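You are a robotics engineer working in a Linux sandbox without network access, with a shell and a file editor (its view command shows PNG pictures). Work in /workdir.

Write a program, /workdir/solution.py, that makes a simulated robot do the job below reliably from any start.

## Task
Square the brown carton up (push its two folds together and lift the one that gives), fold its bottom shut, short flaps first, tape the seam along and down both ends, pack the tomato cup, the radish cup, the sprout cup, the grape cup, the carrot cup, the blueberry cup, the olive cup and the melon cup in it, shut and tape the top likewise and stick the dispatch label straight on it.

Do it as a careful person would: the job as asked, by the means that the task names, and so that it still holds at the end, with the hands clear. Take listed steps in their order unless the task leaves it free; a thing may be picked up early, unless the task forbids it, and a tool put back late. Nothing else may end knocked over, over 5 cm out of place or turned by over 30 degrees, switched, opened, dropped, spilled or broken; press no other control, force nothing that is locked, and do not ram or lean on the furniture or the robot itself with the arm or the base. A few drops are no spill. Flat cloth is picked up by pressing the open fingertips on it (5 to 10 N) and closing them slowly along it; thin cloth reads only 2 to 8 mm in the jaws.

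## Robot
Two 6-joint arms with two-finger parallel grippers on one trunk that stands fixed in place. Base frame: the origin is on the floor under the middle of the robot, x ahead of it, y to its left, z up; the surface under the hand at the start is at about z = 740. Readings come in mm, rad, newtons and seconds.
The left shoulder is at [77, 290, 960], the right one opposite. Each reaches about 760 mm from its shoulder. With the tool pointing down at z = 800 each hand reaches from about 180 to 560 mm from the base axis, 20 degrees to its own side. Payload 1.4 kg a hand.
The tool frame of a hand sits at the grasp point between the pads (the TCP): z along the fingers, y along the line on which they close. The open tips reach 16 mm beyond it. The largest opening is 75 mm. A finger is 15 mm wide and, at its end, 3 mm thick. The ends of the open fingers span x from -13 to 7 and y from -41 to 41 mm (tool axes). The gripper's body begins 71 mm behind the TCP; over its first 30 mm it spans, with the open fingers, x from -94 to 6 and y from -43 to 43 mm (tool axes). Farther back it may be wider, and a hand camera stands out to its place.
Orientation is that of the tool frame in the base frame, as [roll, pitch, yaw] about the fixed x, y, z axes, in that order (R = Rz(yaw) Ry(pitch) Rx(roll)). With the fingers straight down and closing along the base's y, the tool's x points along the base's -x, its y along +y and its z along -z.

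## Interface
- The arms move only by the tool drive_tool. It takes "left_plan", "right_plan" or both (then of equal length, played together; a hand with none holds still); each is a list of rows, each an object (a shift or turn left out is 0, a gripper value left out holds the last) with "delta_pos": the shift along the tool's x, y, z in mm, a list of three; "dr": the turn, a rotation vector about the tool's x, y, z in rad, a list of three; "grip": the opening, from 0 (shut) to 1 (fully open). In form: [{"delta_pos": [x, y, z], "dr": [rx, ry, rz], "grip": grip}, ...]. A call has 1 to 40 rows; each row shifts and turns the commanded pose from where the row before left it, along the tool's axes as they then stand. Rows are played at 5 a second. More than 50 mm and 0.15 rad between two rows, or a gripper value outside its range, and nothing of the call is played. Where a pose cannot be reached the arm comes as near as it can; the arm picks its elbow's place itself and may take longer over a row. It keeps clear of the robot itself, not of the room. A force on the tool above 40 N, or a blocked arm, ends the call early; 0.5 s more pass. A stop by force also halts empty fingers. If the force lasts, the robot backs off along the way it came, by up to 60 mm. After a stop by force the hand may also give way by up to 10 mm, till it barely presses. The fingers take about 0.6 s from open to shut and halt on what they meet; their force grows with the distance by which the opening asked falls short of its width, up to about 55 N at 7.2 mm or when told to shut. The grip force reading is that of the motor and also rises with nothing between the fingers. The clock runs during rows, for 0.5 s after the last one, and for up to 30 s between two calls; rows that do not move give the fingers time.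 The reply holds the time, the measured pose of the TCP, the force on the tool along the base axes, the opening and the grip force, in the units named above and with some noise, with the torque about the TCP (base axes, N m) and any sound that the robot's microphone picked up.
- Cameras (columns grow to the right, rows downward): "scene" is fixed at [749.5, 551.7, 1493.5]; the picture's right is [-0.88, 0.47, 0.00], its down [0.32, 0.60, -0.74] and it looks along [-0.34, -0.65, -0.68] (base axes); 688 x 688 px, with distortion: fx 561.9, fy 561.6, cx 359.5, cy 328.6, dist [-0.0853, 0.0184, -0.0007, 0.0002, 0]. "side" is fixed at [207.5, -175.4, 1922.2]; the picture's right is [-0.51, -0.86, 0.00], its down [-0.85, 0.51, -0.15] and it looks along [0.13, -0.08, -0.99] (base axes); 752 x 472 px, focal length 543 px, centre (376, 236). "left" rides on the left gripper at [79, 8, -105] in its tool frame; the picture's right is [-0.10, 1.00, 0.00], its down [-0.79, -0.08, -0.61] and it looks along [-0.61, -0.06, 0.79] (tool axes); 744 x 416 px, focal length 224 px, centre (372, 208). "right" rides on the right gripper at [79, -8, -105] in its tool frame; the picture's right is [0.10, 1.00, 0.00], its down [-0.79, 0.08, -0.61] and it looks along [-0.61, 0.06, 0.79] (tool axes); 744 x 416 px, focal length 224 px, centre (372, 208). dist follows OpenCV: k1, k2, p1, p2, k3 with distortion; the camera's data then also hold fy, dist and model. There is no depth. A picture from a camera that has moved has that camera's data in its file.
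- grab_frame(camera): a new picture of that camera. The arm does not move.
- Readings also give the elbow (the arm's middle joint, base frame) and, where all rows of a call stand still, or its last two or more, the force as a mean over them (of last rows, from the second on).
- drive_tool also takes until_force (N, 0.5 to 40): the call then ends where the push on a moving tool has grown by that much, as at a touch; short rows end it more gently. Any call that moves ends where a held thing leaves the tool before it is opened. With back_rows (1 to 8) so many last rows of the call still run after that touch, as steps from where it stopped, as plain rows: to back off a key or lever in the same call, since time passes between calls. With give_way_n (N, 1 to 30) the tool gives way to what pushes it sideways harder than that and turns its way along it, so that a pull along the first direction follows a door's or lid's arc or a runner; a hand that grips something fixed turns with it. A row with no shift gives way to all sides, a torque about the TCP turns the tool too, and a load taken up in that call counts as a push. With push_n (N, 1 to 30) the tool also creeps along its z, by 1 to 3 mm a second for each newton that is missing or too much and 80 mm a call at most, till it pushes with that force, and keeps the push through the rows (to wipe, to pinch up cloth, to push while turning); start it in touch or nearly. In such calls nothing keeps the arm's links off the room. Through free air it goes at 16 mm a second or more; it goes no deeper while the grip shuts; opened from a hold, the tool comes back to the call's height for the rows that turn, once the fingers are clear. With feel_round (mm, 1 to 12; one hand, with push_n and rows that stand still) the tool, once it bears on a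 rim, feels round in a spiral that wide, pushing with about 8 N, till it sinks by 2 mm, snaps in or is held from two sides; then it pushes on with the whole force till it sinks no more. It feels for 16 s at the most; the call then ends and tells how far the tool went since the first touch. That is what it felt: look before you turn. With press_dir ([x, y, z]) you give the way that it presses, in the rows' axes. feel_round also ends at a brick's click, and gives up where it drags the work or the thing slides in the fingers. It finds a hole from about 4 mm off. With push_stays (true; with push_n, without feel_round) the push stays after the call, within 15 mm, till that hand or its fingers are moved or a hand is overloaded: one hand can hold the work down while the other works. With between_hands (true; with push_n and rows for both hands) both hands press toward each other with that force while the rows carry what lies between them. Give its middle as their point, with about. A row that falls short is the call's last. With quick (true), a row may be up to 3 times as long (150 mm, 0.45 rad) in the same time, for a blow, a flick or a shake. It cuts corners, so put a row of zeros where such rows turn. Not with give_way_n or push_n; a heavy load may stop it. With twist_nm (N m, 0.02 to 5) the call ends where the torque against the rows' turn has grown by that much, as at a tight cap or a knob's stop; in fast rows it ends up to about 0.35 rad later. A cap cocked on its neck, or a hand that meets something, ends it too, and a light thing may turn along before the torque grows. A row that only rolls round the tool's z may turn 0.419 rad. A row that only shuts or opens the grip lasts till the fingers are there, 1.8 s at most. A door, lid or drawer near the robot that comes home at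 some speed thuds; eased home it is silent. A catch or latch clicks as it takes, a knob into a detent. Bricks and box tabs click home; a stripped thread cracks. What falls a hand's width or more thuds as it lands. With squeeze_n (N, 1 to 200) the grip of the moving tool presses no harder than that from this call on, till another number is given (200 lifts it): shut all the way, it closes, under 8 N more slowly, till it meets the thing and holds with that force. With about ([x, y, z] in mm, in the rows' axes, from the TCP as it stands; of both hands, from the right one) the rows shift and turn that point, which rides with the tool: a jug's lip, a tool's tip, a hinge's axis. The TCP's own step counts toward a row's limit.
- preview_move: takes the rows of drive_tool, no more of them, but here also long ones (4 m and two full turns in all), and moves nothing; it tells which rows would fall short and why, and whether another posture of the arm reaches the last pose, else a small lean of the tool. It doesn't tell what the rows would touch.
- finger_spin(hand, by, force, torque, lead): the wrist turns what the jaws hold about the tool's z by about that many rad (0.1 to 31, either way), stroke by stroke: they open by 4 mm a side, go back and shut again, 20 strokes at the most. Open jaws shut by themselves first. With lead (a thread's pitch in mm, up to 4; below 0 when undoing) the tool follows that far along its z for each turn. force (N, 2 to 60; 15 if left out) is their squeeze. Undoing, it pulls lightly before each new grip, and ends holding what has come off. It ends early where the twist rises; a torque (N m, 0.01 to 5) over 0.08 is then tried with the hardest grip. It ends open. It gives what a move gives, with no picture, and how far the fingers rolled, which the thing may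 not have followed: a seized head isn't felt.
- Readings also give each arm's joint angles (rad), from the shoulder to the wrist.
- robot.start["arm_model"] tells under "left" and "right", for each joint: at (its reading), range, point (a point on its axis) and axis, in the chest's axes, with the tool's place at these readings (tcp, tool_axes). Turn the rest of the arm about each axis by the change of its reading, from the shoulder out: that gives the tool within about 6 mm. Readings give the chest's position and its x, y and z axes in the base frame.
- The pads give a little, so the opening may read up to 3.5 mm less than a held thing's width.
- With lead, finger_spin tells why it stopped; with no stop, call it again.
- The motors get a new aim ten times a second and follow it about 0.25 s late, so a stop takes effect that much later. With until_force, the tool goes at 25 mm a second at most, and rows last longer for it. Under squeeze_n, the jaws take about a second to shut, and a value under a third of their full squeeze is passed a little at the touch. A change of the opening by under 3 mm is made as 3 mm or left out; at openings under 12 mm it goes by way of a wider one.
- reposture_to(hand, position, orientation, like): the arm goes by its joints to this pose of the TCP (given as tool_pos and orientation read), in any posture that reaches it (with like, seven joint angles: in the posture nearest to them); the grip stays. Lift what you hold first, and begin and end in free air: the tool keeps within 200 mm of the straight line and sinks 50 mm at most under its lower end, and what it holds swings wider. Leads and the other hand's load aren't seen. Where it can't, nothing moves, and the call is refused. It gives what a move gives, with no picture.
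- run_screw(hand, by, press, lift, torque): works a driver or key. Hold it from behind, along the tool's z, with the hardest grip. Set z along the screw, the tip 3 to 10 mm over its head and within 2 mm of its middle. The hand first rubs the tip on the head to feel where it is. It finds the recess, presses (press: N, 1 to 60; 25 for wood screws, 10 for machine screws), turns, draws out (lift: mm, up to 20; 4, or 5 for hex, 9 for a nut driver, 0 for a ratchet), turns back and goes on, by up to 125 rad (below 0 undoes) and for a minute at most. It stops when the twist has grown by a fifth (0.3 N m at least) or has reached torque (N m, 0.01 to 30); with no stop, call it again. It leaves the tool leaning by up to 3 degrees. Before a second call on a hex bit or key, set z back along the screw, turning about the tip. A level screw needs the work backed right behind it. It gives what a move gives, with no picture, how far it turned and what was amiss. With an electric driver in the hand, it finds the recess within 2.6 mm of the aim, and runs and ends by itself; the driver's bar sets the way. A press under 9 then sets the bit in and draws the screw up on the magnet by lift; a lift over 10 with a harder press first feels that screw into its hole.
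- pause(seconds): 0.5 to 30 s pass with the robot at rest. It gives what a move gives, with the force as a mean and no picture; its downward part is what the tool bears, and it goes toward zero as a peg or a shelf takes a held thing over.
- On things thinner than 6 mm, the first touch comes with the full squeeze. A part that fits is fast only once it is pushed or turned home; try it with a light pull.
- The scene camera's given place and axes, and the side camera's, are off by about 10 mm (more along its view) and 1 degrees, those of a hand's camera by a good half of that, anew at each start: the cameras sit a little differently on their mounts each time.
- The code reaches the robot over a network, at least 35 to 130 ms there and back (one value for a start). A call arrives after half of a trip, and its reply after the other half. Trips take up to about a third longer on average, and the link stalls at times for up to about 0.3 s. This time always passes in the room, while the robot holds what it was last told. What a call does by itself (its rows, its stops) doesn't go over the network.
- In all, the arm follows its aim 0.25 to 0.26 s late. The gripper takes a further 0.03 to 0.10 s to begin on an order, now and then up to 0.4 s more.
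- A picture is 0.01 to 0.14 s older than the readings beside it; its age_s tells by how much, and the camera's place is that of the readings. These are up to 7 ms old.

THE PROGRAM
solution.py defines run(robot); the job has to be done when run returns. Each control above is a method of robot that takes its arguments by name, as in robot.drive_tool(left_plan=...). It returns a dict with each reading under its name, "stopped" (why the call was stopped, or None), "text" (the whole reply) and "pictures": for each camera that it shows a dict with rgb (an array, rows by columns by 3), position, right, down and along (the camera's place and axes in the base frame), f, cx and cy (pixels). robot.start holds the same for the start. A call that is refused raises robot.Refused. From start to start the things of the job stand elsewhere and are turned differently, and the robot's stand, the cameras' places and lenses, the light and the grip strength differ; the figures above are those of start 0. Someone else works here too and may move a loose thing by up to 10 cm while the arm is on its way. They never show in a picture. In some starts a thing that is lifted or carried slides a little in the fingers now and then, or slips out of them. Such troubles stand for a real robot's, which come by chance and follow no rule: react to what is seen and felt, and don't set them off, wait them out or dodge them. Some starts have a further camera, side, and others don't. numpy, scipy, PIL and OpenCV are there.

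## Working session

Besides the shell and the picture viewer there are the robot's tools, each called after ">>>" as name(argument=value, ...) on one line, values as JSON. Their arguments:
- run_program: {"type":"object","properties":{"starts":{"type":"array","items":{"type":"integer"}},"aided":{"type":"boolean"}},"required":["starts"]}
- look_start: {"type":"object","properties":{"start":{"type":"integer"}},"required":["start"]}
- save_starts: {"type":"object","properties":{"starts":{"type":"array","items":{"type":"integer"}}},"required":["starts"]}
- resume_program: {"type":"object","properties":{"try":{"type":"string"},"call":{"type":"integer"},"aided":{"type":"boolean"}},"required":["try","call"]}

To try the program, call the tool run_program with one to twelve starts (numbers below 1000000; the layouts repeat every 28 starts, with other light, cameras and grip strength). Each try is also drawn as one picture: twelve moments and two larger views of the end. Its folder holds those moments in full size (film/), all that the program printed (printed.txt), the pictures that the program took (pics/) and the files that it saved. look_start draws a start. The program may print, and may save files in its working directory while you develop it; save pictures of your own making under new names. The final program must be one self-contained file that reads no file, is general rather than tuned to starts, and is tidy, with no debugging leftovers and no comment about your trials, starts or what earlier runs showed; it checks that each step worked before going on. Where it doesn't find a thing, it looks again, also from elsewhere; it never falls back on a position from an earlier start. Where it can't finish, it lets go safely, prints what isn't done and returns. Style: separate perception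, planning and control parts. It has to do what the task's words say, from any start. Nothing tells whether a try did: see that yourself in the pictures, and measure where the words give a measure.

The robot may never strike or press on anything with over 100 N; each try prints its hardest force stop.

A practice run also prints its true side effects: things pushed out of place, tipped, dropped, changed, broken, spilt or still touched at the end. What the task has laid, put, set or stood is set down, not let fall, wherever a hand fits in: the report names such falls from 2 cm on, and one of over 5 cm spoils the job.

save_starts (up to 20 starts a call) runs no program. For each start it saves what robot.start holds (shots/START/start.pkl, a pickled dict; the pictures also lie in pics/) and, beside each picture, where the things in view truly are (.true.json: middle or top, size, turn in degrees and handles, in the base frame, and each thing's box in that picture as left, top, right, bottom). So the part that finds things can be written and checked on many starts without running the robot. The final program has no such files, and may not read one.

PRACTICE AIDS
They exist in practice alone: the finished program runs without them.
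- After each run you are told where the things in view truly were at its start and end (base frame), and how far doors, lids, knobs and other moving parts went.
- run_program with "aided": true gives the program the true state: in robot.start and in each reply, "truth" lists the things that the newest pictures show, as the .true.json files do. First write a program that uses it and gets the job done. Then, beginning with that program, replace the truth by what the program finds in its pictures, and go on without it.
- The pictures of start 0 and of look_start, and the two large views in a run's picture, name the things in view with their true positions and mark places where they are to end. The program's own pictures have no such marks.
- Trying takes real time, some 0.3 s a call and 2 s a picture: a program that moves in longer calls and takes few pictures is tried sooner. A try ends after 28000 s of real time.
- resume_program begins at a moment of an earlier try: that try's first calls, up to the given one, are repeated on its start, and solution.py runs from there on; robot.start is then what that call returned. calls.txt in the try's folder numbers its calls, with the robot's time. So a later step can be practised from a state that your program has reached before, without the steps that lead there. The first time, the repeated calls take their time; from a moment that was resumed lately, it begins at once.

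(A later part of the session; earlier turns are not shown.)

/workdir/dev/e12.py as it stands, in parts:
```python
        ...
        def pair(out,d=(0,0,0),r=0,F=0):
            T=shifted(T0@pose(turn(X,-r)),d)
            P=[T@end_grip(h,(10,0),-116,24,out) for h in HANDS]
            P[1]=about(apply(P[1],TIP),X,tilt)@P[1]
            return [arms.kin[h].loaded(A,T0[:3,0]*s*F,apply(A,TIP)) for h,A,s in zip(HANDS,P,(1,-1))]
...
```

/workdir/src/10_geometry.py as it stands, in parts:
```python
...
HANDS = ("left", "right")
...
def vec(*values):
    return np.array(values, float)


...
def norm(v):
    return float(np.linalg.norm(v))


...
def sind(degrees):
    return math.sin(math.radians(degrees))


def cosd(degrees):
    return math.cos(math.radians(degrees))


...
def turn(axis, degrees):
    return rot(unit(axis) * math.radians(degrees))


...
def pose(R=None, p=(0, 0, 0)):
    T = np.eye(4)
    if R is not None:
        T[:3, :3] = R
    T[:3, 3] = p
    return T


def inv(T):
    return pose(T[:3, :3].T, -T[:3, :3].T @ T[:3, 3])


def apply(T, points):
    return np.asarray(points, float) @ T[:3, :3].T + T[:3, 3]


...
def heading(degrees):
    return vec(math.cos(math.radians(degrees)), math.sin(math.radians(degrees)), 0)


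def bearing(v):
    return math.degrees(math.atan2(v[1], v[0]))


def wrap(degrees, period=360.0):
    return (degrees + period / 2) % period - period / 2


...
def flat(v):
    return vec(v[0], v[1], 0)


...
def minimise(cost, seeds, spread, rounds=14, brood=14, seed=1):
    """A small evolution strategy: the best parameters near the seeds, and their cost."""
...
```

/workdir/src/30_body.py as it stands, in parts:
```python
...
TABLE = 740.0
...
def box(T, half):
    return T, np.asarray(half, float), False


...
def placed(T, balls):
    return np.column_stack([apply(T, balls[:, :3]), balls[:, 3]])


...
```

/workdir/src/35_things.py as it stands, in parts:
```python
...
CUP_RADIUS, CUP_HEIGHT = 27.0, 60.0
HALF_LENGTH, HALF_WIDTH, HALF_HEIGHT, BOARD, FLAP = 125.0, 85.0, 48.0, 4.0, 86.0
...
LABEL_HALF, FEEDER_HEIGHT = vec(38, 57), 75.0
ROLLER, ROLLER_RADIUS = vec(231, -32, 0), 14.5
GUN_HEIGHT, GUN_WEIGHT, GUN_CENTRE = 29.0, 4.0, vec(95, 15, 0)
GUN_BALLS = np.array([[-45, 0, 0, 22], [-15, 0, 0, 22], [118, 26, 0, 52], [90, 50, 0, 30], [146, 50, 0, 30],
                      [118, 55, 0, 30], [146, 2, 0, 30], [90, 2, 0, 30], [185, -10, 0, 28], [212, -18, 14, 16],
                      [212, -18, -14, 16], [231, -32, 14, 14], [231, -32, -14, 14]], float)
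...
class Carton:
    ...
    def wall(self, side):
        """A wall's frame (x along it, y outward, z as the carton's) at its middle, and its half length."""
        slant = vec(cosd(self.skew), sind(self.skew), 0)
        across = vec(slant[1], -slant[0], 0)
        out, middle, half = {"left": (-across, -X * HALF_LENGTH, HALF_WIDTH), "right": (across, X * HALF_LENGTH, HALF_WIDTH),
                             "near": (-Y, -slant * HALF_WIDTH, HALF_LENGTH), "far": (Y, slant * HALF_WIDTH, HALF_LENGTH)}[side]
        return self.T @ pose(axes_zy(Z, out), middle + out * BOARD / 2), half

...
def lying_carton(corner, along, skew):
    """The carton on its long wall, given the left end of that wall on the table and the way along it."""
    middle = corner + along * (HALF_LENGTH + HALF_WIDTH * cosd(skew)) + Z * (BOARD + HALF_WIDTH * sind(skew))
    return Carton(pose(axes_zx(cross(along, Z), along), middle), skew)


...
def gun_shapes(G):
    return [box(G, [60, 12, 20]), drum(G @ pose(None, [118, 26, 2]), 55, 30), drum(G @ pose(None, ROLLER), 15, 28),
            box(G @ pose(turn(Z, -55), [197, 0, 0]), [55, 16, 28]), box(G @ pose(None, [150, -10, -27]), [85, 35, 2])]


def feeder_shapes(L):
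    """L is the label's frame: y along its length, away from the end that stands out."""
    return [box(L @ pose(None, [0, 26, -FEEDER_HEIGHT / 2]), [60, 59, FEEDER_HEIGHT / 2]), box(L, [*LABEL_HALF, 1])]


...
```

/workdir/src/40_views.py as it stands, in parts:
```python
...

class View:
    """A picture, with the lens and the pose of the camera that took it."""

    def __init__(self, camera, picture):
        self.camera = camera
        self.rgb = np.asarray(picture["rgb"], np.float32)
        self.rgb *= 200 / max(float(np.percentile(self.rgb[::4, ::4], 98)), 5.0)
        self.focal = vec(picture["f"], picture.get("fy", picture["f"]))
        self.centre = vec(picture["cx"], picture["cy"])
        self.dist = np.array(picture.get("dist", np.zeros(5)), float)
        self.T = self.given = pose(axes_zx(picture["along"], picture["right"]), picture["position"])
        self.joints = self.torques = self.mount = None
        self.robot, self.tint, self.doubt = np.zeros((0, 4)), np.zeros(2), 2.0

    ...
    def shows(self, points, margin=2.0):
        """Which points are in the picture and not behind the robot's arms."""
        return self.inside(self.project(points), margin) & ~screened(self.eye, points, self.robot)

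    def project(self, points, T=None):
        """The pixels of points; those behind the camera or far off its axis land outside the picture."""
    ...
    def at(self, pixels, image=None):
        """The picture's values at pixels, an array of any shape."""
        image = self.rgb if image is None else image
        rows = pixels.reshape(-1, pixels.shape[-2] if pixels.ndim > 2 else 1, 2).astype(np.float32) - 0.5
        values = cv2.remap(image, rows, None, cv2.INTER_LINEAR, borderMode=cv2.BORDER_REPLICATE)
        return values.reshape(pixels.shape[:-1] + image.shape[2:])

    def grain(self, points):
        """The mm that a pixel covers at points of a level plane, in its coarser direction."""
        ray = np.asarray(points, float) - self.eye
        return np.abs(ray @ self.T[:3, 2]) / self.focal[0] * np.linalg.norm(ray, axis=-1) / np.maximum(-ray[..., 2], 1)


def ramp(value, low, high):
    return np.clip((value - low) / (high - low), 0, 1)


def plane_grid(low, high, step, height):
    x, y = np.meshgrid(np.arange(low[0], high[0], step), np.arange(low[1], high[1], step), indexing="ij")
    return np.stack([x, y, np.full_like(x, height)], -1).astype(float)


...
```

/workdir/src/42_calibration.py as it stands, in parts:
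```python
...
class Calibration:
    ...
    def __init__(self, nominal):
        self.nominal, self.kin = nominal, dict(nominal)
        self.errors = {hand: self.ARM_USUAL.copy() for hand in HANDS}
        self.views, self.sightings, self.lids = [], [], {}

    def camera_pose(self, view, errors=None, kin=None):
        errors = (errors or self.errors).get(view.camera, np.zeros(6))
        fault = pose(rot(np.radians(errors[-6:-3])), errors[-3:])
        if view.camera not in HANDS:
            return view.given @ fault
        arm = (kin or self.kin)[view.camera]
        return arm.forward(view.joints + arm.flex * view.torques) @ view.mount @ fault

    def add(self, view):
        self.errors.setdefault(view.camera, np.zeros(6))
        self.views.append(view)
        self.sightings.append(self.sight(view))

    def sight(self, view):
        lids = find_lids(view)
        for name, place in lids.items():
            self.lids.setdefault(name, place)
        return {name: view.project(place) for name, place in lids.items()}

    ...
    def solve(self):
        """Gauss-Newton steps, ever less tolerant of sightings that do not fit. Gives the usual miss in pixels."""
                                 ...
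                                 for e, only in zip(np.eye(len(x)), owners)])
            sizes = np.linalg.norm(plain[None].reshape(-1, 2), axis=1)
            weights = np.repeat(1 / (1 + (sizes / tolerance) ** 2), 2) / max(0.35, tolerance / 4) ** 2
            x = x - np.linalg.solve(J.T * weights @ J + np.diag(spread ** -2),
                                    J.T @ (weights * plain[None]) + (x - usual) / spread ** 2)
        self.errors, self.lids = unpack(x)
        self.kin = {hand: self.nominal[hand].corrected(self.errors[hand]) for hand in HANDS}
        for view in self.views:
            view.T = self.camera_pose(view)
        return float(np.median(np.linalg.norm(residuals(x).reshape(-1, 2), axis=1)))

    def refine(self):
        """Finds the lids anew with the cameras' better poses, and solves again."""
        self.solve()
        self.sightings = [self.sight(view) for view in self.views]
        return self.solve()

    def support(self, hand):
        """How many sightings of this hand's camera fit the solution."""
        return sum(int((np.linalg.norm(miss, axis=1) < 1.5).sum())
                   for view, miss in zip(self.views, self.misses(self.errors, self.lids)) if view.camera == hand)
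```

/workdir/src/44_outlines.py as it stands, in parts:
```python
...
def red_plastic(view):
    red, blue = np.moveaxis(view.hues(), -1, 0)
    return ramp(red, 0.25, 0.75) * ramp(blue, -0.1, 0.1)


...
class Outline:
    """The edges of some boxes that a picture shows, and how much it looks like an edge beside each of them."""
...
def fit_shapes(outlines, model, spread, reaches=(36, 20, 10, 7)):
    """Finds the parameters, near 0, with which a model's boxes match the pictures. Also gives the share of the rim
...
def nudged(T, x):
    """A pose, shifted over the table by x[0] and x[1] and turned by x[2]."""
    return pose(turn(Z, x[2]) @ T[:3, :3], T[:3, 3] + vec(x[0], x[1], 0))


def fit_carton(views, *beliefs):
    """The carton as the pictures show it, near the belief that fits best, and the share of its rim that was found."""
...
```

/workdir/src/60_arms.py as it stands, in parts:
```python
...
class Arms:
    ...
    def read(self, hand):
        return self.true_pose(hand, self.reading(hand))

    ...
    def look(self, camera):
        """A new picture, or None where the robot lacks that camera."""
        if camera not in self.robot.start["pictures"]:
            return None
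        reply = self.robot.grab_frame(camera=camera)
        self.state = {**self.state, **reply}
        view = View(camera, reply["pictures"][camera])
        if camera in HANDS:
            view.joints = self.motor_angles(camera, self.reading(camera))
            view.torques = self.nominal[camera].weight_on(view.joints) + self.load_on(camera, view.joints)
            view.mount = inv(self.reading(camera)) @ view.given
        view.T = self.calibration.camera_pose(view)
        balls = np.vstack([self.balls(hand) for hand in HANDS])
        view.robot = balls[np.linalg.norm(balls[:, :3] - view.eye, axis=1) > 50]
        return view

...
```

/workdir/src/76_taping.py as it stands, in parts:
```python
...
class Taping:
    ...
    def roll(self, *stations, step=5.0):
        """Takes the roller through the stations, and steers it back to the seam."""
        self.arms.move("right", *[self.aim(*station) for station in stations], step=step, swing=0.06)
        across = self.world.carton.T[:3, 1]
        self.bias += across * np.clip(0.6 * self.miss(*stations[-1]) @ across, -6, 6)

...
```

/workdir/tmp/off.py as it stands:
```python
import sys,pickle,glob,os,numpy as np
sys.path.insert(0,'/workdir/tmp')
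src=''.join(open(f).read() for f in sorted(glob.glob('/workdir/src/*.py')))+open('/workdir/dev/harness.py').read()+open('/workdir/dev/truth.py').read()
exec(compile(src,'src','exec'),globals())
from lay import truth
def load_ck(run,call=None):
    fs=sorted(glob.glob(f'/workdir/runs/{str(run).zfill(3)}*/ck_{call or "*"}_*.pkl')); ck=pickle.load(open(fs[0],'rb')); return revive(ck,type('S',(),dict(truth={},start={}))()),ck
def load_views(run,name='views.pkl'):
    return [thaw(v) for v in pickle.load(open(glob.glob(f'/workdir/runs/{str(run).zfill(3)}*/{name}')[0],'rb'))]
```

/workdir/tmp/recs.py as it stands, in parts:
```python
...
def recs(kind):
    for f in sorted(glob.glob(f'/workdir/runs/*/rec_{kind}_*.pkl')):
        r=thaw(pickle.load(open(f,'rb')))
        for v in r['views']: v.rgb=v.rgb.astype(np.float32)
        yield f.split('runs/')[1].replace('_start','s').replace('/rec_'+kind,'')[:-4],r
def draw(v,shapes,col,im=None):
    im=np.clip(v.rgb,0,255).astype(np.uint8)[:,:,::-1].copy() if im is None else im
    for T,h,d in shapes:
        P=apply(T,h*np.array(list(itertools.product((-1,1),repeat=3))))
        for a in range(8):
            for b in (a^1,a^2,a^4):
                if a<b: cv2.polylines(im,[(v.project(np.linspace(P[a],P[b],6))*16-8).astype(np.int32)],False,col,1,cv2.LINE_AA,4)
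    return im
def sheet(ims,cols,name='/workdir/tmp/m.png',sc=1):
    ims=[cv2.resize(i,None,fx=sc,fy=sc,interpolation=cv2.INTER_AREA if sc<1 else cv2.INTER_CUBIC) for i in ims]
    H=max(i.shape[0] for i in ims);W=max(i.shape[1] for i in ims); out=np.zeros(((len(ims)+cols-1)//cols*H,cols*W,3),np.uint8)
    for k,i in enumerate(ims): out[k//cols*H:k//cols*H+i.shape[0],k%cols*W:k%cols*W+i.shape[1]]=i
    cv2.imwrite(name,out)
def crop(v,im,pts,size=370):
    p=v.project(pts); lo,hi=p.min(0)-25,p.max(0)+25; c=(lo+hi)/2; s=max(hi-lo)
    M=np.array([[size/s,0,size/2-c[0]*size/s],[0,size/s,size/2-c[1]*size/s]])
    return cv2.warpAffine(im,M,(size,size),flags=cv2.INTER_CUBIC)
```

```bash
cd /workdir && cat > src/46_finding.py <<'E'


# ------------------------------------------------- finding things on the table

class Plan:
    """How much the points of a level plane look like a material, as the median of the pictures that show them."""

    STEP = 4.0

    def __init__(self, views, material, height, low=(-200, -1000), high=(1100, 1000)):
        self.grid = plane_grid(low, high, self.STEP, height)
        layers = []
        for view in views:
            shown = view.shows(self.grid[::3, ::3]) & (view.grain(self.grid[::3, ::3]) < 7)
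            shown = shown.repeat(3, 0).repeat(3, 1)[:self.grid.shape[0], :self.grid.shape[1]]
            layers.append(np.where(shown, view.at(view.project(self.grid), material(view).astype(np.float32)), 2))
        layers = np.sort(layers, axis=0)
        count = (layers < 2).sum(0)
        middle = np.take_along_axis(layers, np.array([np.maximum(count - 1, 0) // 2, count // 2]), 0).mean(0)
        self.seen, self.values = count > 0, np.where(count > 0, middle, 0).astype(np.float32)

    def means(self, region, yaw, reach):
        """The mean over a region (a test of x and y), for each place that its origin could have."""
        steps = np.arange(-(reach // self.STEP), reach // self.STEP + 1) * self.STEP
        x, y = np.meshgrid(steps, steps, indexing="ij")
        kernel = region(x * cosd(yaw) + y * sind(yaw), y * cosd(yaw) - x * sind(yaw)).astype(np.float32)
        return cv2.filter2D(self.values, -1, kernel / kernel.sum(), borderType=cv2.BORDER_CONSTANT)

    def best(self, score, yaws):
        """The pose with the highest score, and that score."""
        yaw, scores = max(((yaw, score(yaw)) for yaw in yaws), key=lambda pair: pair[1].max())
        return pose(turn(Z, yaw), self.grid[np.unravel_index(scores.argmax(), scores.shape)]), float(scores.max())


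def oblong(half_x, half_y, middle=(0, 0), hollow=0.0):
    """The test for a rectangle, or for a band of that width around it."""
    def test(x, y):
        out = np.maximum(np.abs(x - middle[0]) - half_x, np.abs(y - middle[1]) - half_y)
        return (out > 4) & (out < 4 + hollow) if hollow else out < 0
    return test


def around(guess):
    """The part of the table to search for a thing that is known to be near a pose, or anywhere."""
    return () if guess is None else (guess[:2, 3] - 330, guess[:2, 3] + 330)


def find_flat_carton(views):
    half = HALF_LENGTH + HALF_WIDTH, HALF_HEIGHT + FLAP
    plan = Plan(views, cardboard, TABLE + 8)
    T, score = plan.best(lambda yaw: plan.means(oblong(*half), yaw, 260) - plan.means(oblong(*half, hollow=30), yaw, 300),
                         range(-175, -5, 5))
    carton, share = fit_carton(views, lying_carton(flat(T[:3, 3]) + Z * TABLE - T[:3, 0] * half[0], T[:3, 0], 2))
    return carton if score > 0.5 and share > 0.6 else None


def find_gun(views, guess=None):
    """The tape gun that lies on the table, by its red handle and the red hub of its roll."""
    handle, hub = (Plan(views, red_plastic, TABLE + GUN_HEIGHT + up, *around(guess)) for up in (18, 27))
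    G, score = handle.best(lambda yaw: np.minimum(
        handle.means(oblong(55, 9), yaw, 60) - handle.means(oblong(60, 26, hollow=12), yaw, 90),
        hub.means(lambda x, y: np.hypot(x - 118, y - 26) < 30, yaw, 160)), range(-90, 140, 4))
    G[2, 3] = TABLE + GUN_HEIGHT
    x, share = fit_shapes([Outline(view, red_plastic) for view in views], lambda x: gun_shapes(nudged(G, x))[:1],
                          vec(8, 8, 4), (12, 7, 5))
    return nudged(G, x) if score > 0.4 and share > 0.45 else None


def find_label(views, guess=None):
    """The label on its feeder, as white paper with a dark border on three sides."""
    paper, dark = (Plan(views, material, TABLE + FEEDER_HEIGHT, *around(guess)) for material in (white_paper, dark_plastic))
    L, score = paper.best(lambda yaw: paper.means(oblong(*LABEL_HALF), yaw, 72) * dark.means(
        lambda x, y: oblong(*LABEL_HALF, hollow=16)(x, y) & (y > -28), yaw, 100), range(-170, 20, 5))
    x, share = fit_shapes([Outline(view, white_paper) for view in views], lambda x: feeder_shapes(nudged(L, x))[1:],
                          vec(8, 8, 4), (9, 5, 4))
    return nudged(L, x) if score > 0.35 and share > 0.5 else None


def find_table(views, carton):
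    """The table top that the carton lies on, as a flat box."""
    plan = Plan(views, wood, TABLE)
    points, gains = plan.grid[::3, ::3].reshape(-1, 3), ((plan.values - 0.55) * plan.seen)[::3, ::3].ravel()

    def top(x):
        return box(pose(turn(Z, x[0])) @ pose(None, [(x[1] + x[2]) / 2, (x[3] + x[4]) / 2, TABLE]), [(x[2] - x[1]) / 2, (x[4] - x[3]) / 2, 0])

    def cost(x):
        T, half, _ = top(x)
        return -gains @ ramp((half[:2] - np.abs((points - T[:3, 3]) @ T[:3, :2])).min(1), -8, 8)

    seeds = [(yaw, *(c[0] + vec(-150, 350)), *(c[1] + vec(-500, 500)))
             for yaw in range(-60, 61, 15) for c in [carton.T[:3, 3] @ turn(Z, yaw)]]
    return top(minimise(cost, [minimise(cost, seeds, (4, 50, 70, 70, 70), 40)[0]], (1, 10, 30, 20, 20), 30)[0])


def find_leaflet(views, table):
    """The leaflet that leans on the table, by the white edge that it stands on."""
    plan = Plan(views, white_paper, TABLE + 8)
    T, half, _ = table
    on_table = (np.abs((plan.grid - T[:3, 3]) @ T[:3, :2]) < half[:2] - 60).all(-1)
    L, score = plan.best(lambda yaw: on_table * (plan.means(oblong(14, LEAFLET_HALF[1], (12, 0)), yaw, 220) - plan.means(
        oblong(14, LEAFLET_HALF[1], (12, 0), 24), yaw, 260) * 0.5 - plan.means(oblong(12, LEAFLET_HALF[1], (-18, 0)), yaw, 220)),
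        bearing(T[:3, 0]) + np.arange(-20, 21, 4))
    return [box(L @ pose(turn(Y, LEAFLET_LEAN)) @ pose(None, Z * (LEAFLET_HALF[2] - 8)), LEAFLET_HALF + 6)] if score > 0.25 else []
E
sed -i 's/^LABEL_HALF, FEEDER_HEIGHT = .*/&\nLEAFLET_HALF, LEAFLET_LEAN = vec(2, 210, 163), 36.0/' src/35_things.py
python3 - <<'E'
s=open('/workdir/src/42_calibration.py').read()
s=s.replace('''        self.views, self.sightings, self.lids = [], [], {}
''','''        self.views, self.sightings, self.lids, self.tints, self.doubts = [], [], {}, {}, {}
''')
s=s.replace('''    def add(self, view):''','''    def correct(self, view):
        view.T = self.camera_pose(view)
        view.tint, view.doubt = self.tints.get(view.camera, view.tint), self.doubts.get(view.camera, view.doubt)

    def add(self, view):''')
s=s.replace('''            view.T = self.camera_pose(view)
        return float''','''            self.correct(view)
        return float''')
s=s.replace('''        self.sightings = [self.sight(view) for view in self.views]
        return self.solve()

    def support(self, hand):
        """How many sightings of this hand's camera fit the solution."""''','''        self.sightings = [self.sight(view) for view in self.views]
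        beside = np.array([lid + heading(way) * 55 - Z * CUP_HEIGHT for lid in self.lids.values() for way in range(0, 360, 30)])
        for camera in self.errors:
            hues = np.vstack([view.at(view.project(beside), view.hues() + view.tint)[view.shows(beside)]
                              for view in self.views if view.camera == camera])
            self.tints[camera] = np.median(hues, axis=0) if len(hues) > 10 else TABLE_HUES
            self.doubts[camera] = 2.0 if camera in HANDS else 3.0 if self.support(camera) > 4 else 12.0
        return self.solve()

    def support(self, camera):
        """How many sightings of a camera fit the solution."""''').replace("if view.camera == hand)","if view.camera == camera)")
open('/workdir/src/42_calibration.py','w').write(s)
s=open('/workdir/src/40_views.py').read()
s=s.replace('np.zeros((0, 4)), np.zeros(2), 2.0','np.zeros((0, 4)), TABLE_HUES, 2.0').replace('class View:','TABLE_HUES = vec(0.11, -0.33)\n\n\nclass View:')
open('/workdir/src/40_views.py','w').write(s)
s=open('/workdir/src/60_arms.py').read()
s=s.replace("        view.T = self.calibration.camera_pose(view)\n","        self.calibration.correct(view)\n")
open('/workdir/src/60_arms.py','w').write(s)
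E
cat > tmp/find.py <<'E'
exec(open('/workdir/tmp/recs.py').read())
import time
def tint_by_cups(views,cups):
    B=np.array([p+heading(a)*55 for p in cups for a in range(0,360,30)]); B[:,2]=TABLE
    for v in views: v.tint=np.zeros(2); v.doubt=2 if v.camera in HANDS else 3
    for cam in {v.camera for v in views}:
        h=np.vstack([v.at(v.project(B),v.hues())[v.shows(B)] for v in views if v.camera==cam]); t=np.median(h,0) if len(h)>10 else TABLE_HUES
        for v in views:
            if v.camera==cam: v.tint=t
def pe(A,p,yaw): return 'None' if A is None else '%s %.1f'%((A[:2,3]-p[:2]).round(1),wrap(bearing(A[:3,0])-yaw))
if __name__=='__main__':
  ims=[]
  for n,r in recs('survey'):
    t=r['truth']; V=r['views']; tint_by_cups(V,[vec(*k['centre']) for m,k in t.items() if m.endswith(' cup')]); t0=time.time()
    c=find_flat_carton(V); G=find_gun(V); L=find_label(V); tb=find_table(V,c); lf=find_leaflet(V,tb)
    k=t['brown carton']; g=t['red tape gun']; l=t['dispatch label']
    print(n,'%.0fs'%(time.time()-t0),'carton',(c.wall('near')[0][:2,3]-k['centre'][:2]).round(1),'%.1f'%wrap(bearing(c.T[:3,0])-k['yaw']),'gun',pe(G,vec(*g['handles'][0]),g['yaw']),'label',pe(L,vec(*l['centre']),l['yaw']),'table',tb[0][:2,3].round(),round(bearing(tb[0][:3,0]),1),tb[1].round(),'leaf',lf and (lf[0][0][:3,3].round(),round(bearing(lf[0][0][:3,1])-90)),t.get('leaflet',{}).get('centre'))
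    for v in V[:2]: ims.append(draw(v,lf+[tb]+gun_shapes(G)[:1]+feeder_shapes(L),(0,255,0))[:500])
  sheet(ims[:4],2,sc=0.8)
  for n,r in recs('gun'):
    V=r['views']; V[0].tint=TABLE_HUES; V[0].doubt=2; print(n,pe(find_gun(V,r['belief']),r['truth'][:3,3],bearing(r['truth'][:3,0])),end='; ')
E
python3 tmp/find.py
```

```text
093s0_048 10s carton [ 0.2 -0.5] 0.4 gun [8.3 7.4] 0.9 label [0.7 2.4] 0.1 table [ 509. -115.] -0.2 [317. 600.   0.] leaf (array([ 767., -120.,  873.]), 0) None
093s3_030 8s carton [ 0.5 -1.4] -0.3 gun [-1.5  2.1] -2.5 label [-6.1 -3.7] 1.1 table [494. 392.] 43.6 [334. 604.   0.] leaf (array([670., 559., 873.]), 44) [667.0, 568.0, 873.0]
093s6_049 9s carton [-0.9 -1.1] 0.2 gun [ 5.1 -4.5] 0.6 label [ 0.6 -2.3] 0.2 table [ 586. -170.] -0.1 [350. 607.   0.] leaf (array([ 811., -236.,  873.]), 0) None
074s11_050 [ 9.5 -8.2] 10.1; 074s11_052 None; 075s11_050 [ 8.4 -8.1] 9.6; 075s11_052 [ 8.5 -7.8] 9.6; 076s11_195 [ 2.5 -0.4] -0.3; 077s11_195 [ 2.7 -0.7] -0.3; 089s11_671 [3.9 0.5] -0.9; 089s11_742 [3.9 1.4] 0.6; 093s0_050 [ 9.  -8.4] 6.9; 093s0_052 None; 093s3_032 [ 4.6 -4.5] 0.7; 093s3_034 [ 4.7 -4.4] 0.6; 093s6_051 [  8.8 -10.2] 2.5; 093s6_053 [  8.3 -10.2] 2.4; 
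```

View /workdir/tmp/m.png

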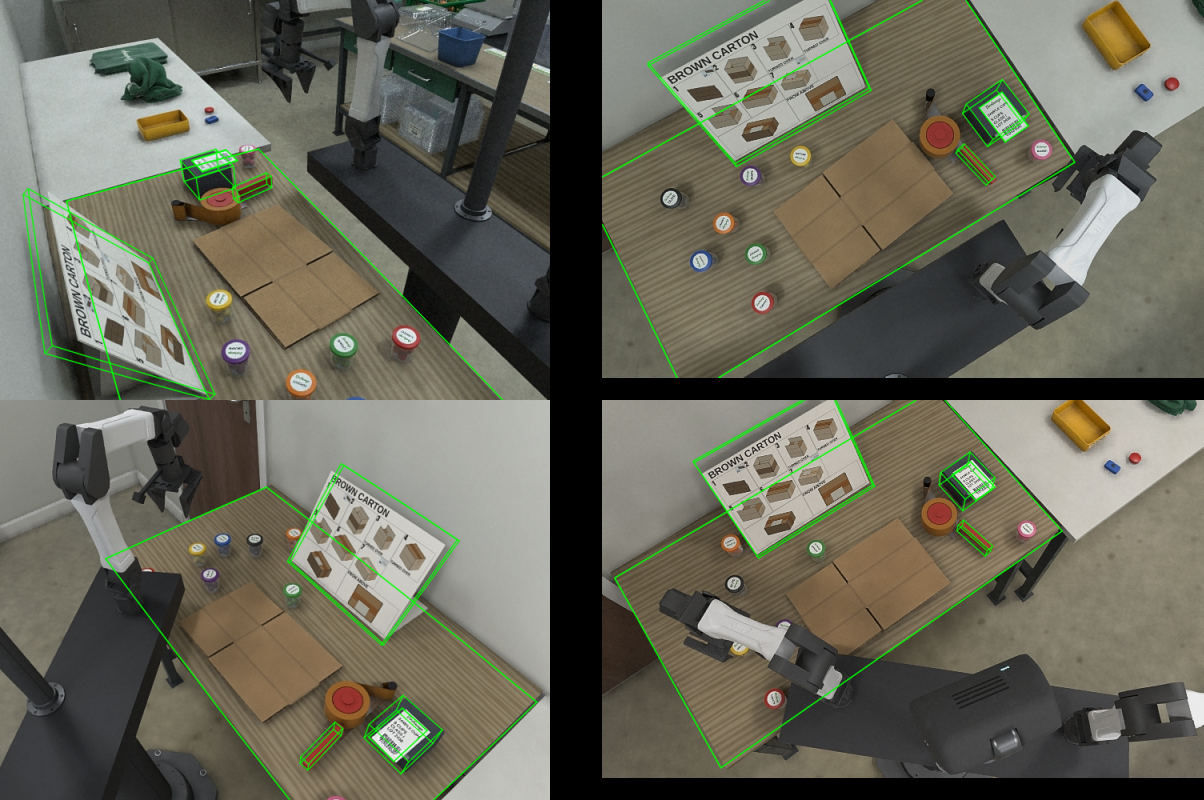

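```bash
cd /workdir && cat > tmp/a.py <<'E'
exec(open('/workdir/tmp/recs.py').read())
R=dict(recs('gun')); ims=[]
for n in ['074s11_050','089s11_742','093s0_052','093s6_051']:
    r=R[n]; v=r['views'][0]; v.tint=TABLE_HUES; G=r['truth']; im=draw(v,gun_shapes(G)[:1],(0,255,0))
    for rad,z in ((36,29),(55,27)):
        cv2.polylines(im,[(v.project(apply(G,[[118+rad*cosd(a),26+rad*sind(a),z] for a in range(0,360,10)]))*16-8).astype(np.int32)],True,(255,255,0),1,cv2.LINE_AA,4)
    P=apply(G,[[-70,-30,-30],[180,90,30],[-70,30,30],[180,-30,-30]]); ims.append(crop(v,im,P,380)); ims.append(crop(v,cv2.cvtColor((red_plastic(v)*255).astype(np.uint8),cv2.COLOR_GRAY2BGR),P,380))
sheet(ims,4)
E
python3 tmp/a.py
```

```text
(no output)
```

View /workdir/tmp/m.png

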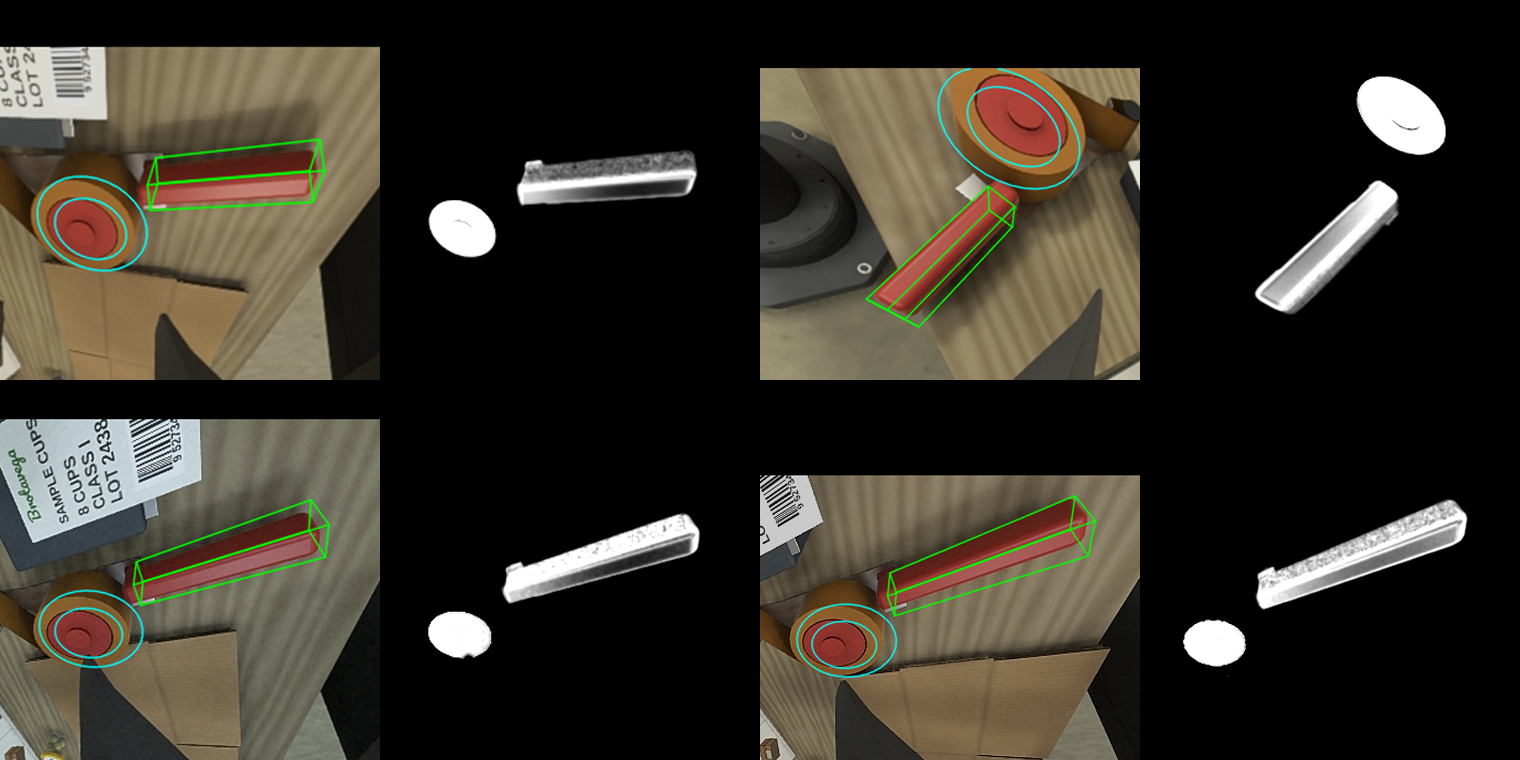

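```bash
cd /workdir && python3 - <<'E'
s=open('src/44_outlines.py').read()
s=s.replace("ramp(red, 0.25, 0.75) * ramp(blue, -0.1, 0.1)","ramp(red, 0.08, 0.4) * ramp(blue, -0.05, 0.1)")
open('src/44_outlines.py','w').write(s)
E
cat > tmp/a.py <<'E'
exec(open('/workdir/tmp/find.py').read().split("if __name__")[0])
data=[]
for n,r in recs('gun'):
    if n in('074s11_050','076s11_195','089s11_671','089s11_742','093s0_050','093s3_032','093s6_051'):
        v=r['views'][0]; v.tint=TABLE_HUES; v.T=inv(r['truth'])@v.T; v.robot=placed(inv(r['truth']),v.robot); v.doubt=2; data.append(v)
for n,r in recs('survey'):
    t=r['truth']; V=r['views']; tint_by_cups(V,[vec(*k['centre']) for m,k in t.items() if m.endswith(' cup')]); g=t['red tape gun']; G=pose(turn(Z,g['yaw']),g['handles'][0])
    for v in V:
        if v.shows(apply(G,[[0,0,0],[118,26,20]])).all() and norm(v.eye-G[:3,3])<800: v.T=inv(G)@v.T; v.robot=placed(inv(G),v.robot); data.append(v)
print(len(data))
p0=vec(5,0,0,61,11,18,122,26,27,35)
def model(x):
    p=p0+x; return [box(pose(None,p[:3]),p[3:6])]+[box(pose(turn(Z,a),p[6:9]),[p[9]*cosd(15),max(9,p[9]*sind(15)),0.5]) for a in range(0,180,30)]
x,q=fit_shapes([Outline(v,red_plastic) for v in data],model,np.full(10,4.),(10,7,5,5)); print((p0+x).round(1),q)
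E
python3 tmp/a.py
```

```text
13
[  5.3   0.7  -1.9  64.6  10.4  15.2 129.8  28.   23.9  35.9] 0.9040948275862069
```

```bash
cd /workdir && python3 - <<'E'
s=open('src/35_things.py').read()
s=s.replace('''[118, 26, 0, 52], [90, 50, 0, 30], [146, 50, 0, 30],
                      [118, 55, 0, 30], [146, 2, 0, 30], [90, 2, 0, 30],''','''[128, 26, 0, 52], [100, 50, 0, 30], [154, 50, 0, 30],
                      [128, 55, 0, 30], [150, 2, 0, 30], [95, 2, 0, 30],''').replace("pose(None, [118, 26, 2]), 55, 30)","pose(None, [128, 26, 2]), 55, 30)")
s=s.replace('''def feeder_shapes(L):''','''def red_parts(G):
    """The gun's handle, and its hub as a twelve-sided plate."""
    hub = [box(G @ pose(turn(Z, way), HUB), [34.7, 9.3, 0.5]) for way in range(0, 180, 30)]
    return [box(G @ pose(None, [5, 0, -1.5]), [64.5, 10.4, 15.3])] + hub


def feeder_shapes(L):''').replace("ROLLER, ROLLER_RADIUS = vec(231, -32, 0), 14.5","HUB, ROLLER, ROLLER_RADIUS = vec(129.5, 27.5, 24), vec(231, -32, 0), 14.5")
open('src/35_things.py','w').write(s)
s=open('src/46_finding.py').read()
s=s.replace("for up in (18, 27))","for up in (8, HUB[2]))").replace("np.hypot(x - 118, y - 26) < 30, yaw, 160)","np.hypot(x - HUB[0], y - HUB[1]) < 32, yaw, 170)")
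s=s.replace("oblong(55, 9), yaw, 60) - handle.means(oblong(60, 26, hollow=12), yaw, 90)","oblong(60, 10, (5, 0)), yaw, 70) - handle.means(oblong(60, 22, hollow=12), yaw, 90)")
s=s.replace("gun_shapes(nudged(G, x))[:1],\n                          vec(8, 8, 4), (12, 7, 5))","red_parts(nudged(G, x)),\n                          vec(8, 8, 4), (14, 8, 5))")
open('src/46_finding.py','w').write(s)
E
python3 tmp/find.py | cut -c1-700 | sed 's/table.*//'; cat src/50_paths.py | sed -n '/^def strain/,$p'; sed -n '/^def plan_site/,$p' src/54_carton_moves.py; cat src/52_grips.py
```

```text
093s0_048 10s carton [ 0.2 -0.5] 0.4 gun [0.5 1.1] -0.0 label [0.7 2.4] 0.1 
093s3_030 8s carton [ 0.5 -1.4] -0.3 gun [-2.8 -3.5] 0.1 label [-6.1 -3.7] 1.1 
093s6_049 9s carton [-0.9 -1.1] 0.2 gun [ 0.8 -2.4] 0.0 label [ 0.6 -2.3] 0.2 
074s11_050 [0.3 3. ] -0.1; 074s11_052 [0.3 2.8] -0.1; 075s11_050 [-1.  3.] -0.3; 075s11_052 [-0.8  3.2] -0.3; 076s11_195 [-2.2  3.3] -0.3; 077s11_195 [-2.  3.] -0.4; 089s11_671 [1.9 5.8] -0.8; 089s11_742 [1.5 6.8] -0.6; 093s0_050 [1.4 1.5] -0.1; 093s0_052 [1.4 2.4] -0.1; 093s3_032 [  0.1 -11.3] 0.6; 093s3_034 [  0.  -11.2] 0.5; 093s6_051 [ 1.4 -4. ] 0.1; 093s6_053 [ 0.9 -4. ] 0.1; 
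def strain(kin, T, room, tool_balls, skip=None, want=25.0):
    """How awkward a tool pose is: 0 with room to spare, 1 at a joint's end or in touch, more beyond.
    The balls that `skip` picks may touch. Also gives the arm's balls."""
    q = kin.inverse(T)
    if q is None:
        return 6 + norm(T[:3, 3] - kin.base) / 200, None
    balls = arm_balls(kin, q, tool_balls)
    tested = balls if skip is None else np.delete(balls, skip, 0)
    return max(0.0, 1 - kin.margin(q) / 0.35, 1 - room.clearance(tested) / want), balls


def camera_mount(hand):
    return pose(axes_zx([-0.61, -0.06 * SIDE[hand], 0.79], [-0.10 * SIDE[hand], 1, 0]), CAMERA_IN_TOOL[hand])


def in_sight(camera, points, balls):
    """Which points a hand's camera has well inside its picture, with none of the balls in between."""
    local = apply(inv(camera), points)
    u, v = (local[:, :2] / np.maximum(local[:, 2:], 20)).T
    apart = np.linalg.norm(balls[:, :3] - camera[:3, 3], axis=1) > 50
    return (np.abs(u) < 1.4) & (np.abs(v) < 0.78) & ~screened(camera[:3, 3], points, balls[apart] + vec(0, 0, 0, 4))


def plan_survey(kin, hand, room, tool_balls, lids, count, done, seed=0):
    """Postures, as unlike each other and those `done` as may be, from which the hand's camera sees the lids."""
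    random, mount, least = np.random.default_rng(seed), camera_mount(hand), min(len(lids), 4)
    candidates = []
    for attempt in range(6000):
        middle = lids[random.integers(len(lids))] * 0.4 + lids.mean(0) * 0.6
        rise = random.uniform(35, 85)
        eye = middle + (heading(random.uniform(0, 360)) * cosd(rise) + Z * sind(rise)) * random.uniform(190, 520)
        R = axes_zx(middle - eye, heading(random.uniform(0, 360))) @ turn(X, -random.uniform(10, 32)) \
            @ turn(Y, random.uniform(-35, 35))
        q = kin.inverse(pose(R, eye) @ inv(mount))
        if kin.margin(q) < 0.2 or q[2] > 2.45 or kin.weight_on(q)[1] < 2:
            continue
        balls = arm_balls(kin, q, tool_balls)
        rays = lids - eye
        sharp = (rays @ R[:, 2]) * np.linalg.norm(rays, axis=1) / np.maximum(-rays[:, 2], 1) < 720
        seen = int((in_sight(pose(R, eye), lids, balls) & sharp).sum())
        if seen >= least - attempt // 2500 and seen and room.clearance(balls) > 55:
            candidates.append((q, seen))
            if len(candidates) >= 25 * count:
                break
    chosen = []
    while candidates and len(chosen) < count:
        taken = np.array(done + chosen or [kin.q0])
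        best = max(range(len(candidates)),
                   key=lambda k: np.linalg.norm(taken - candidates[k][0], axis=1).min() * math.sqrt(candidates[k][1]))
        chosen.append(candidates.pop(best)[0])
    return chosen


def plan_view(kin, hand, room, tool_balls, points, eye, near=None, seed=1):
    """A tool pose from which the hand's camera, about at `eye`, has the points in the free part of its picture."""
    points, mount = np.atleast_2d(points), camera_mount(hand)
    span = norm(eye - points.mean(0))

    def cost(q):
        balls = arm_balls(kin, q, tool_balls)
        camera = kin.forward(q) @ mount
        local = apply(inv(camera), points)
        u, v = (local[:, :2] / np.maximum(local[:, 2:], 20)).T
        outside = max(0, np.abs(u).max() - 1.3) + max(0, v.max() + 0.1) + max(0, -0.8 - v.min())
        tight = max(0, 1 - kin.margin(q) / 0.25) + 2 * max(0, 1 - room.clearance(balls) / 45)
        away = 0 if near is None else 0.04 * norm(q - near)
        return 3 * outside + 2 * tight + norm(camera[:3, 3] - eye) / span + 0.1 * abs(u.mean()) + away

    seeds = [kin.q0] + ([] if near is None else [near])
    look = unit(points.mean(0) - eye)
    for roll in range(0, 360, 30):
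        R = turn(look, roll) @ axes_zx(look, cross(look, vec(0.3, 0.5, 0.8))) @ turn(X, -25)
        q = kin.inverse(pose(R, eye) @ inv(mount))
        if q is not None:
            seeds.append(np.clip(q, kin.low + 0.2, kin.high - 0.2))
    q, _ = minimise(cost, seeds, [0.2] * 6, rounds=30, seed=seed)
    return kin.forward(q)
def plan_site(world):
    """Where the carton stands to be folded and taped: on the table, as near as may be to where the arms work best."""
    def site(p):
        return pose(turn(Z, p[2]), [p[0], p[1], TABLE + HALF_HEIGHT + FLAP])

    def cost(p):
        feet = apply(site(p), [[x * HALF_LENGTH, y * HALF_WIDTH, 0] for x in (-1, 1) for y in (-1, 1)])
        return norm((p - best) * [1, 0.6, 3]) + 10 * max(0, world.overhang(feet) - 10)

    best = vec(400, -80, -90)
    own = vec(*world.carton.T[:2, 3], bearing(world.carton.T[:3, 0]))
    return site(minimise(cost, [best, own], (25, 25, 6), rounds=30)[0])


# ============================================== planning: cups and the tape gun

LID_SKIRT = 55.0


def cup_grip(foot, head, lean):
    """The pads on the lid of an upright cup. A hand that leans far takes it with its very ends."""
    return tool_at(foot + Z * LID_SKIRT, down(foot, head, lean)[:3, :3], vec(-6, 0, np.interp(abs(lean), [35, 65], [2, 9])))


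def grip_options(kin, hand, room, foot, lean):
    """The least strain with which a hand at this lean takes or leaves a cup, and its heading then."""
    balls, options = hand_balls(hand, FULL_OPENING), []
    for aside in range(-180, 180, 15) if abs(lean) < 50 else range(-30, 31, 5):
        head = bearing(foot - kin.base) + aside
        grip = cup_grip(foot, head, lean)
        if kin.slack(grip) > 0:
            poses = (grip, shifted(grip, Z * 70))
            options.append((max(strain(kin, T, room, balls, want=18)[0] for T in poses) + abs(aside) / 1000, head))
    return min(options, default=(9.0, 0.0))


def plan_cup_move(kin, hand, room, foot, spots):
    """The best (strain, lean, heading at the cup, spot, heading there) by which to move a cup to one of the spots."""
    plans = []
    for lean in (0, 15, 30, 42, 52, 60, 66):
        value, head = grip_options(kin, hand, room, foot, lean)
        for rank, spot in enumerate(spots if value < 1 else []):
            there, last = grip_options(kin, hand, room, spot, lean)
            plans.append((max(value, there) + lean / 250 + rank / 40, lean, head, spot, last))
            if there < 0.3:
                break
    return min(plans, key=lambda plan: plan[0], default=(9.0,))


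def free_spots(world, room, near, keep_out):
    """Places on the table with room for a cup and a hand round it, those closest to `near` first."""
    grid = plane_grid((150, -750), (800, 650), 25.0, TABLE).reshape(-1, 3)
    balls = np.column_stack([grid + Z * 30, np.full(len(grid), CUP_RADIUS)])
    gaps = room.without("table").gaps(balls).min(0)
    if len(keep_out):
        apart = np.linalg.norm(balls[:, None, :3] - keep_out[None, :, :3], axis=2) - keep_out[:, 3] - CUP_RADIUS
        gaps = np.minimum(gaps, apart.min(1) + 10)
    spots = [(norm(p - near) - 2 * min(free, 70), k) for k, (p, free) in enumerate(zip(grid, gaps))
             if free > 32 and world.overhang([p]) < -15]
    return [grid[k] for _, k in sorted(spots)[:24]]


SLOTS = [((-84, 21), (-93, 58)), ((-88, -21), (-95, -58)), ((87, 21), (94, 58)), ((87, -21), (94, -58)),
         ((-50, 0),), ((11, 21), (1, 58)), ((11, -21), (1, -58)), ((48, 0),)]
FLOOR, RELEASE = -42.0, 61.0


def on_floor(carton, spot):
    """The floor lies lower between the short flaps."""
    return apply(carton.T, [*spot, FLOOR - (BOARD if abs(spot[0]) < HALF_LENGTH - FLAP else 0)])


def plan_packing(kin, hand, room, carton, spot, lean):
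    """How a hand at this lean stands a cup near a spot in the carton: the strain, and its poses from above the flaps down."""
    fingers, things = close_hand(hand, RELEASE), room.without("table")

    def way_in(p):
        foot = on_floor(carton, spot + p[1:])
        inward, outward = flat(carton.T[:3, 3] - foot), turn(cross(foot - kin.base, Z), 18)
        grip = cup_grip(np.zeros(3), bearing(carton.T[:3, 0] * SIDE[hand]) + p[0], lean)
        return [pose(outward, foot + Z * 190 + 0.2 * inward) @ grip] \
            + [shifted(grip, foot + Z * up + inward * share) for up, share in ((80, 0.08), (36, 0), (0, 0))]

    def trouble(p):
        way, cup = way_in(p), np.append(on_floor(carton, spot + p[1:]) + Z * 50, CUP_RADIUS)
        value = max(strain(kin, way[-1], room, fingers, want=9)[0], *[1 - kin.slack(T) / 0.25 for T in way[:2]],
                    1 - things.gaps(cup[None]).min() / 9)
        return value + abs(p[0]) / 150 + norm(p[1:]) / 30

    p, value = minimise(trouble, [(aside, 0, 0) for aside in range(-24, 25, 8)], (4, 1.5, 1.5), rounds=10)
    return value, way_in(p)


def plan_cup_into(kin, hand, room, carton, foot, spot):
    """The best (strain, lean, heading at the cup, poses in the carton) by which to pack a cup."""
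    middle, plans = np.interp(spot[0] * SIDE[hand], [-85, -50, 10, 50, 88], [-27, -16, 6, 31, 45]), []
    for lean in middle + vec(-3, 0, 4):
        value, head = grip_options(kin, hand, room, foot, lean)
        there, way = plan_packing(kin, hand, room, carton, spot, lean)
        plans.append((max(value, there) + 0.1 * min(value, there) + abs(lean) / 400, lean, head, way))
    return min(plans, key=lambda plan: plan[0])


def plan_nudge(kin, hand, room, start, goal):
    """The poses by which the backs of the shut fingers slide a cup from beside the carton's middle to its wall, where
    open fingers do not fit. The more they roll toward the cup, the lower they meet it."""
    push, fingers = unit(goal - start), close_hand(hand, 0)
    across = cross(push, Z)
    head = bearing(across * np.sign(across @ (start - kin.base)))

    def behind_cup(p, foot, up, roll):
        R = turn(across, roll) @ down(foot, head + p[0], p[1])[:3, :3]
        return tool_at(foot - push * CUP_RADIUS + Z * (LID_SKIRT + up), R, vec(-12, 8 * np.sign(R[:, 1] @ push), 2))

    def poses(p):
        keys = (start - 4 * push, 38, p[2]), (start - 3 * push, 3, p[2]), ((start + goal) / 2, -6, p[2:].mean()), (goal + 6 * push, -8, p[3])
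        return [behind_cup(p, *key) for key in (*keys, (goal - 16 * push, 45, p[2]))]

    def trouble(p):
        crowded = max(strain(kin, T, room, fingers, want=9)[0] for T in poses(p)[1:4])
        return max(crowded, 0.4) + abs(p[0]) / 50 + (abs(p[2] - 5) + abs(p[3] - 16)) / 100

    return poses(minimise(trouble, [(0, lean, 4, roll) for lean in (5, 40) for roll in (6, 14)], (3, 4, 2, 3), rounds=12)[0])


CARRY_GRIP = pose(axes_zy(-Z, Y), [15, 0, 0])
TAPING_GRIP = pose(axes_zy(-Z, -Y), [40, 0, 0])


def plan_gun_rest(kin, world, room, keep_out):
    """A place for the lying gun where the hand can leave it and take it again the other way round."""
    balls, things = hand_balls("right", 52), room.without("table").plus(work=keep_out)

    def gun_at_rest(p):
        return pose(turn(Z, p[2]), [p[0], p[1], TABLE + GUN_HEIGHT])

    def trouble(p):
        G = gun_at_rest(p)
        values = [strain(kin, shifted(G @ grip, Z * up), room, balls, want=12)[0]
                  for grip in (CARRY_GRIP, TAPING_GRIP) for up in (0, 110)]
        return max(*values, 1 - things.gaps(placed(G, GUN_BALLS)).min() / 22,
                   1 + world.overhang(apply(G, [[20, 0, 0], [118, 26, 0], [200, -10, 0]])) / 25)

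    home = world.gun[:3, 3]
    seeds = [(home[0] + x, home[1] + y, bearing(home + vec(x, y, 0) - kin.base) + yaw)
             for x in (-40, 30, 100) for y in (-200, -130, -60, 10) for yaw in (-95, 80, 100)]
    p, _ = minimise(lambda p: max(trouble(p), 0.2) + norm(p[:2] - home[:2]) / 3000, seeds, (30, 30, 12), rounds=20)
    return gun_at_rest(p), trouble(p)
```

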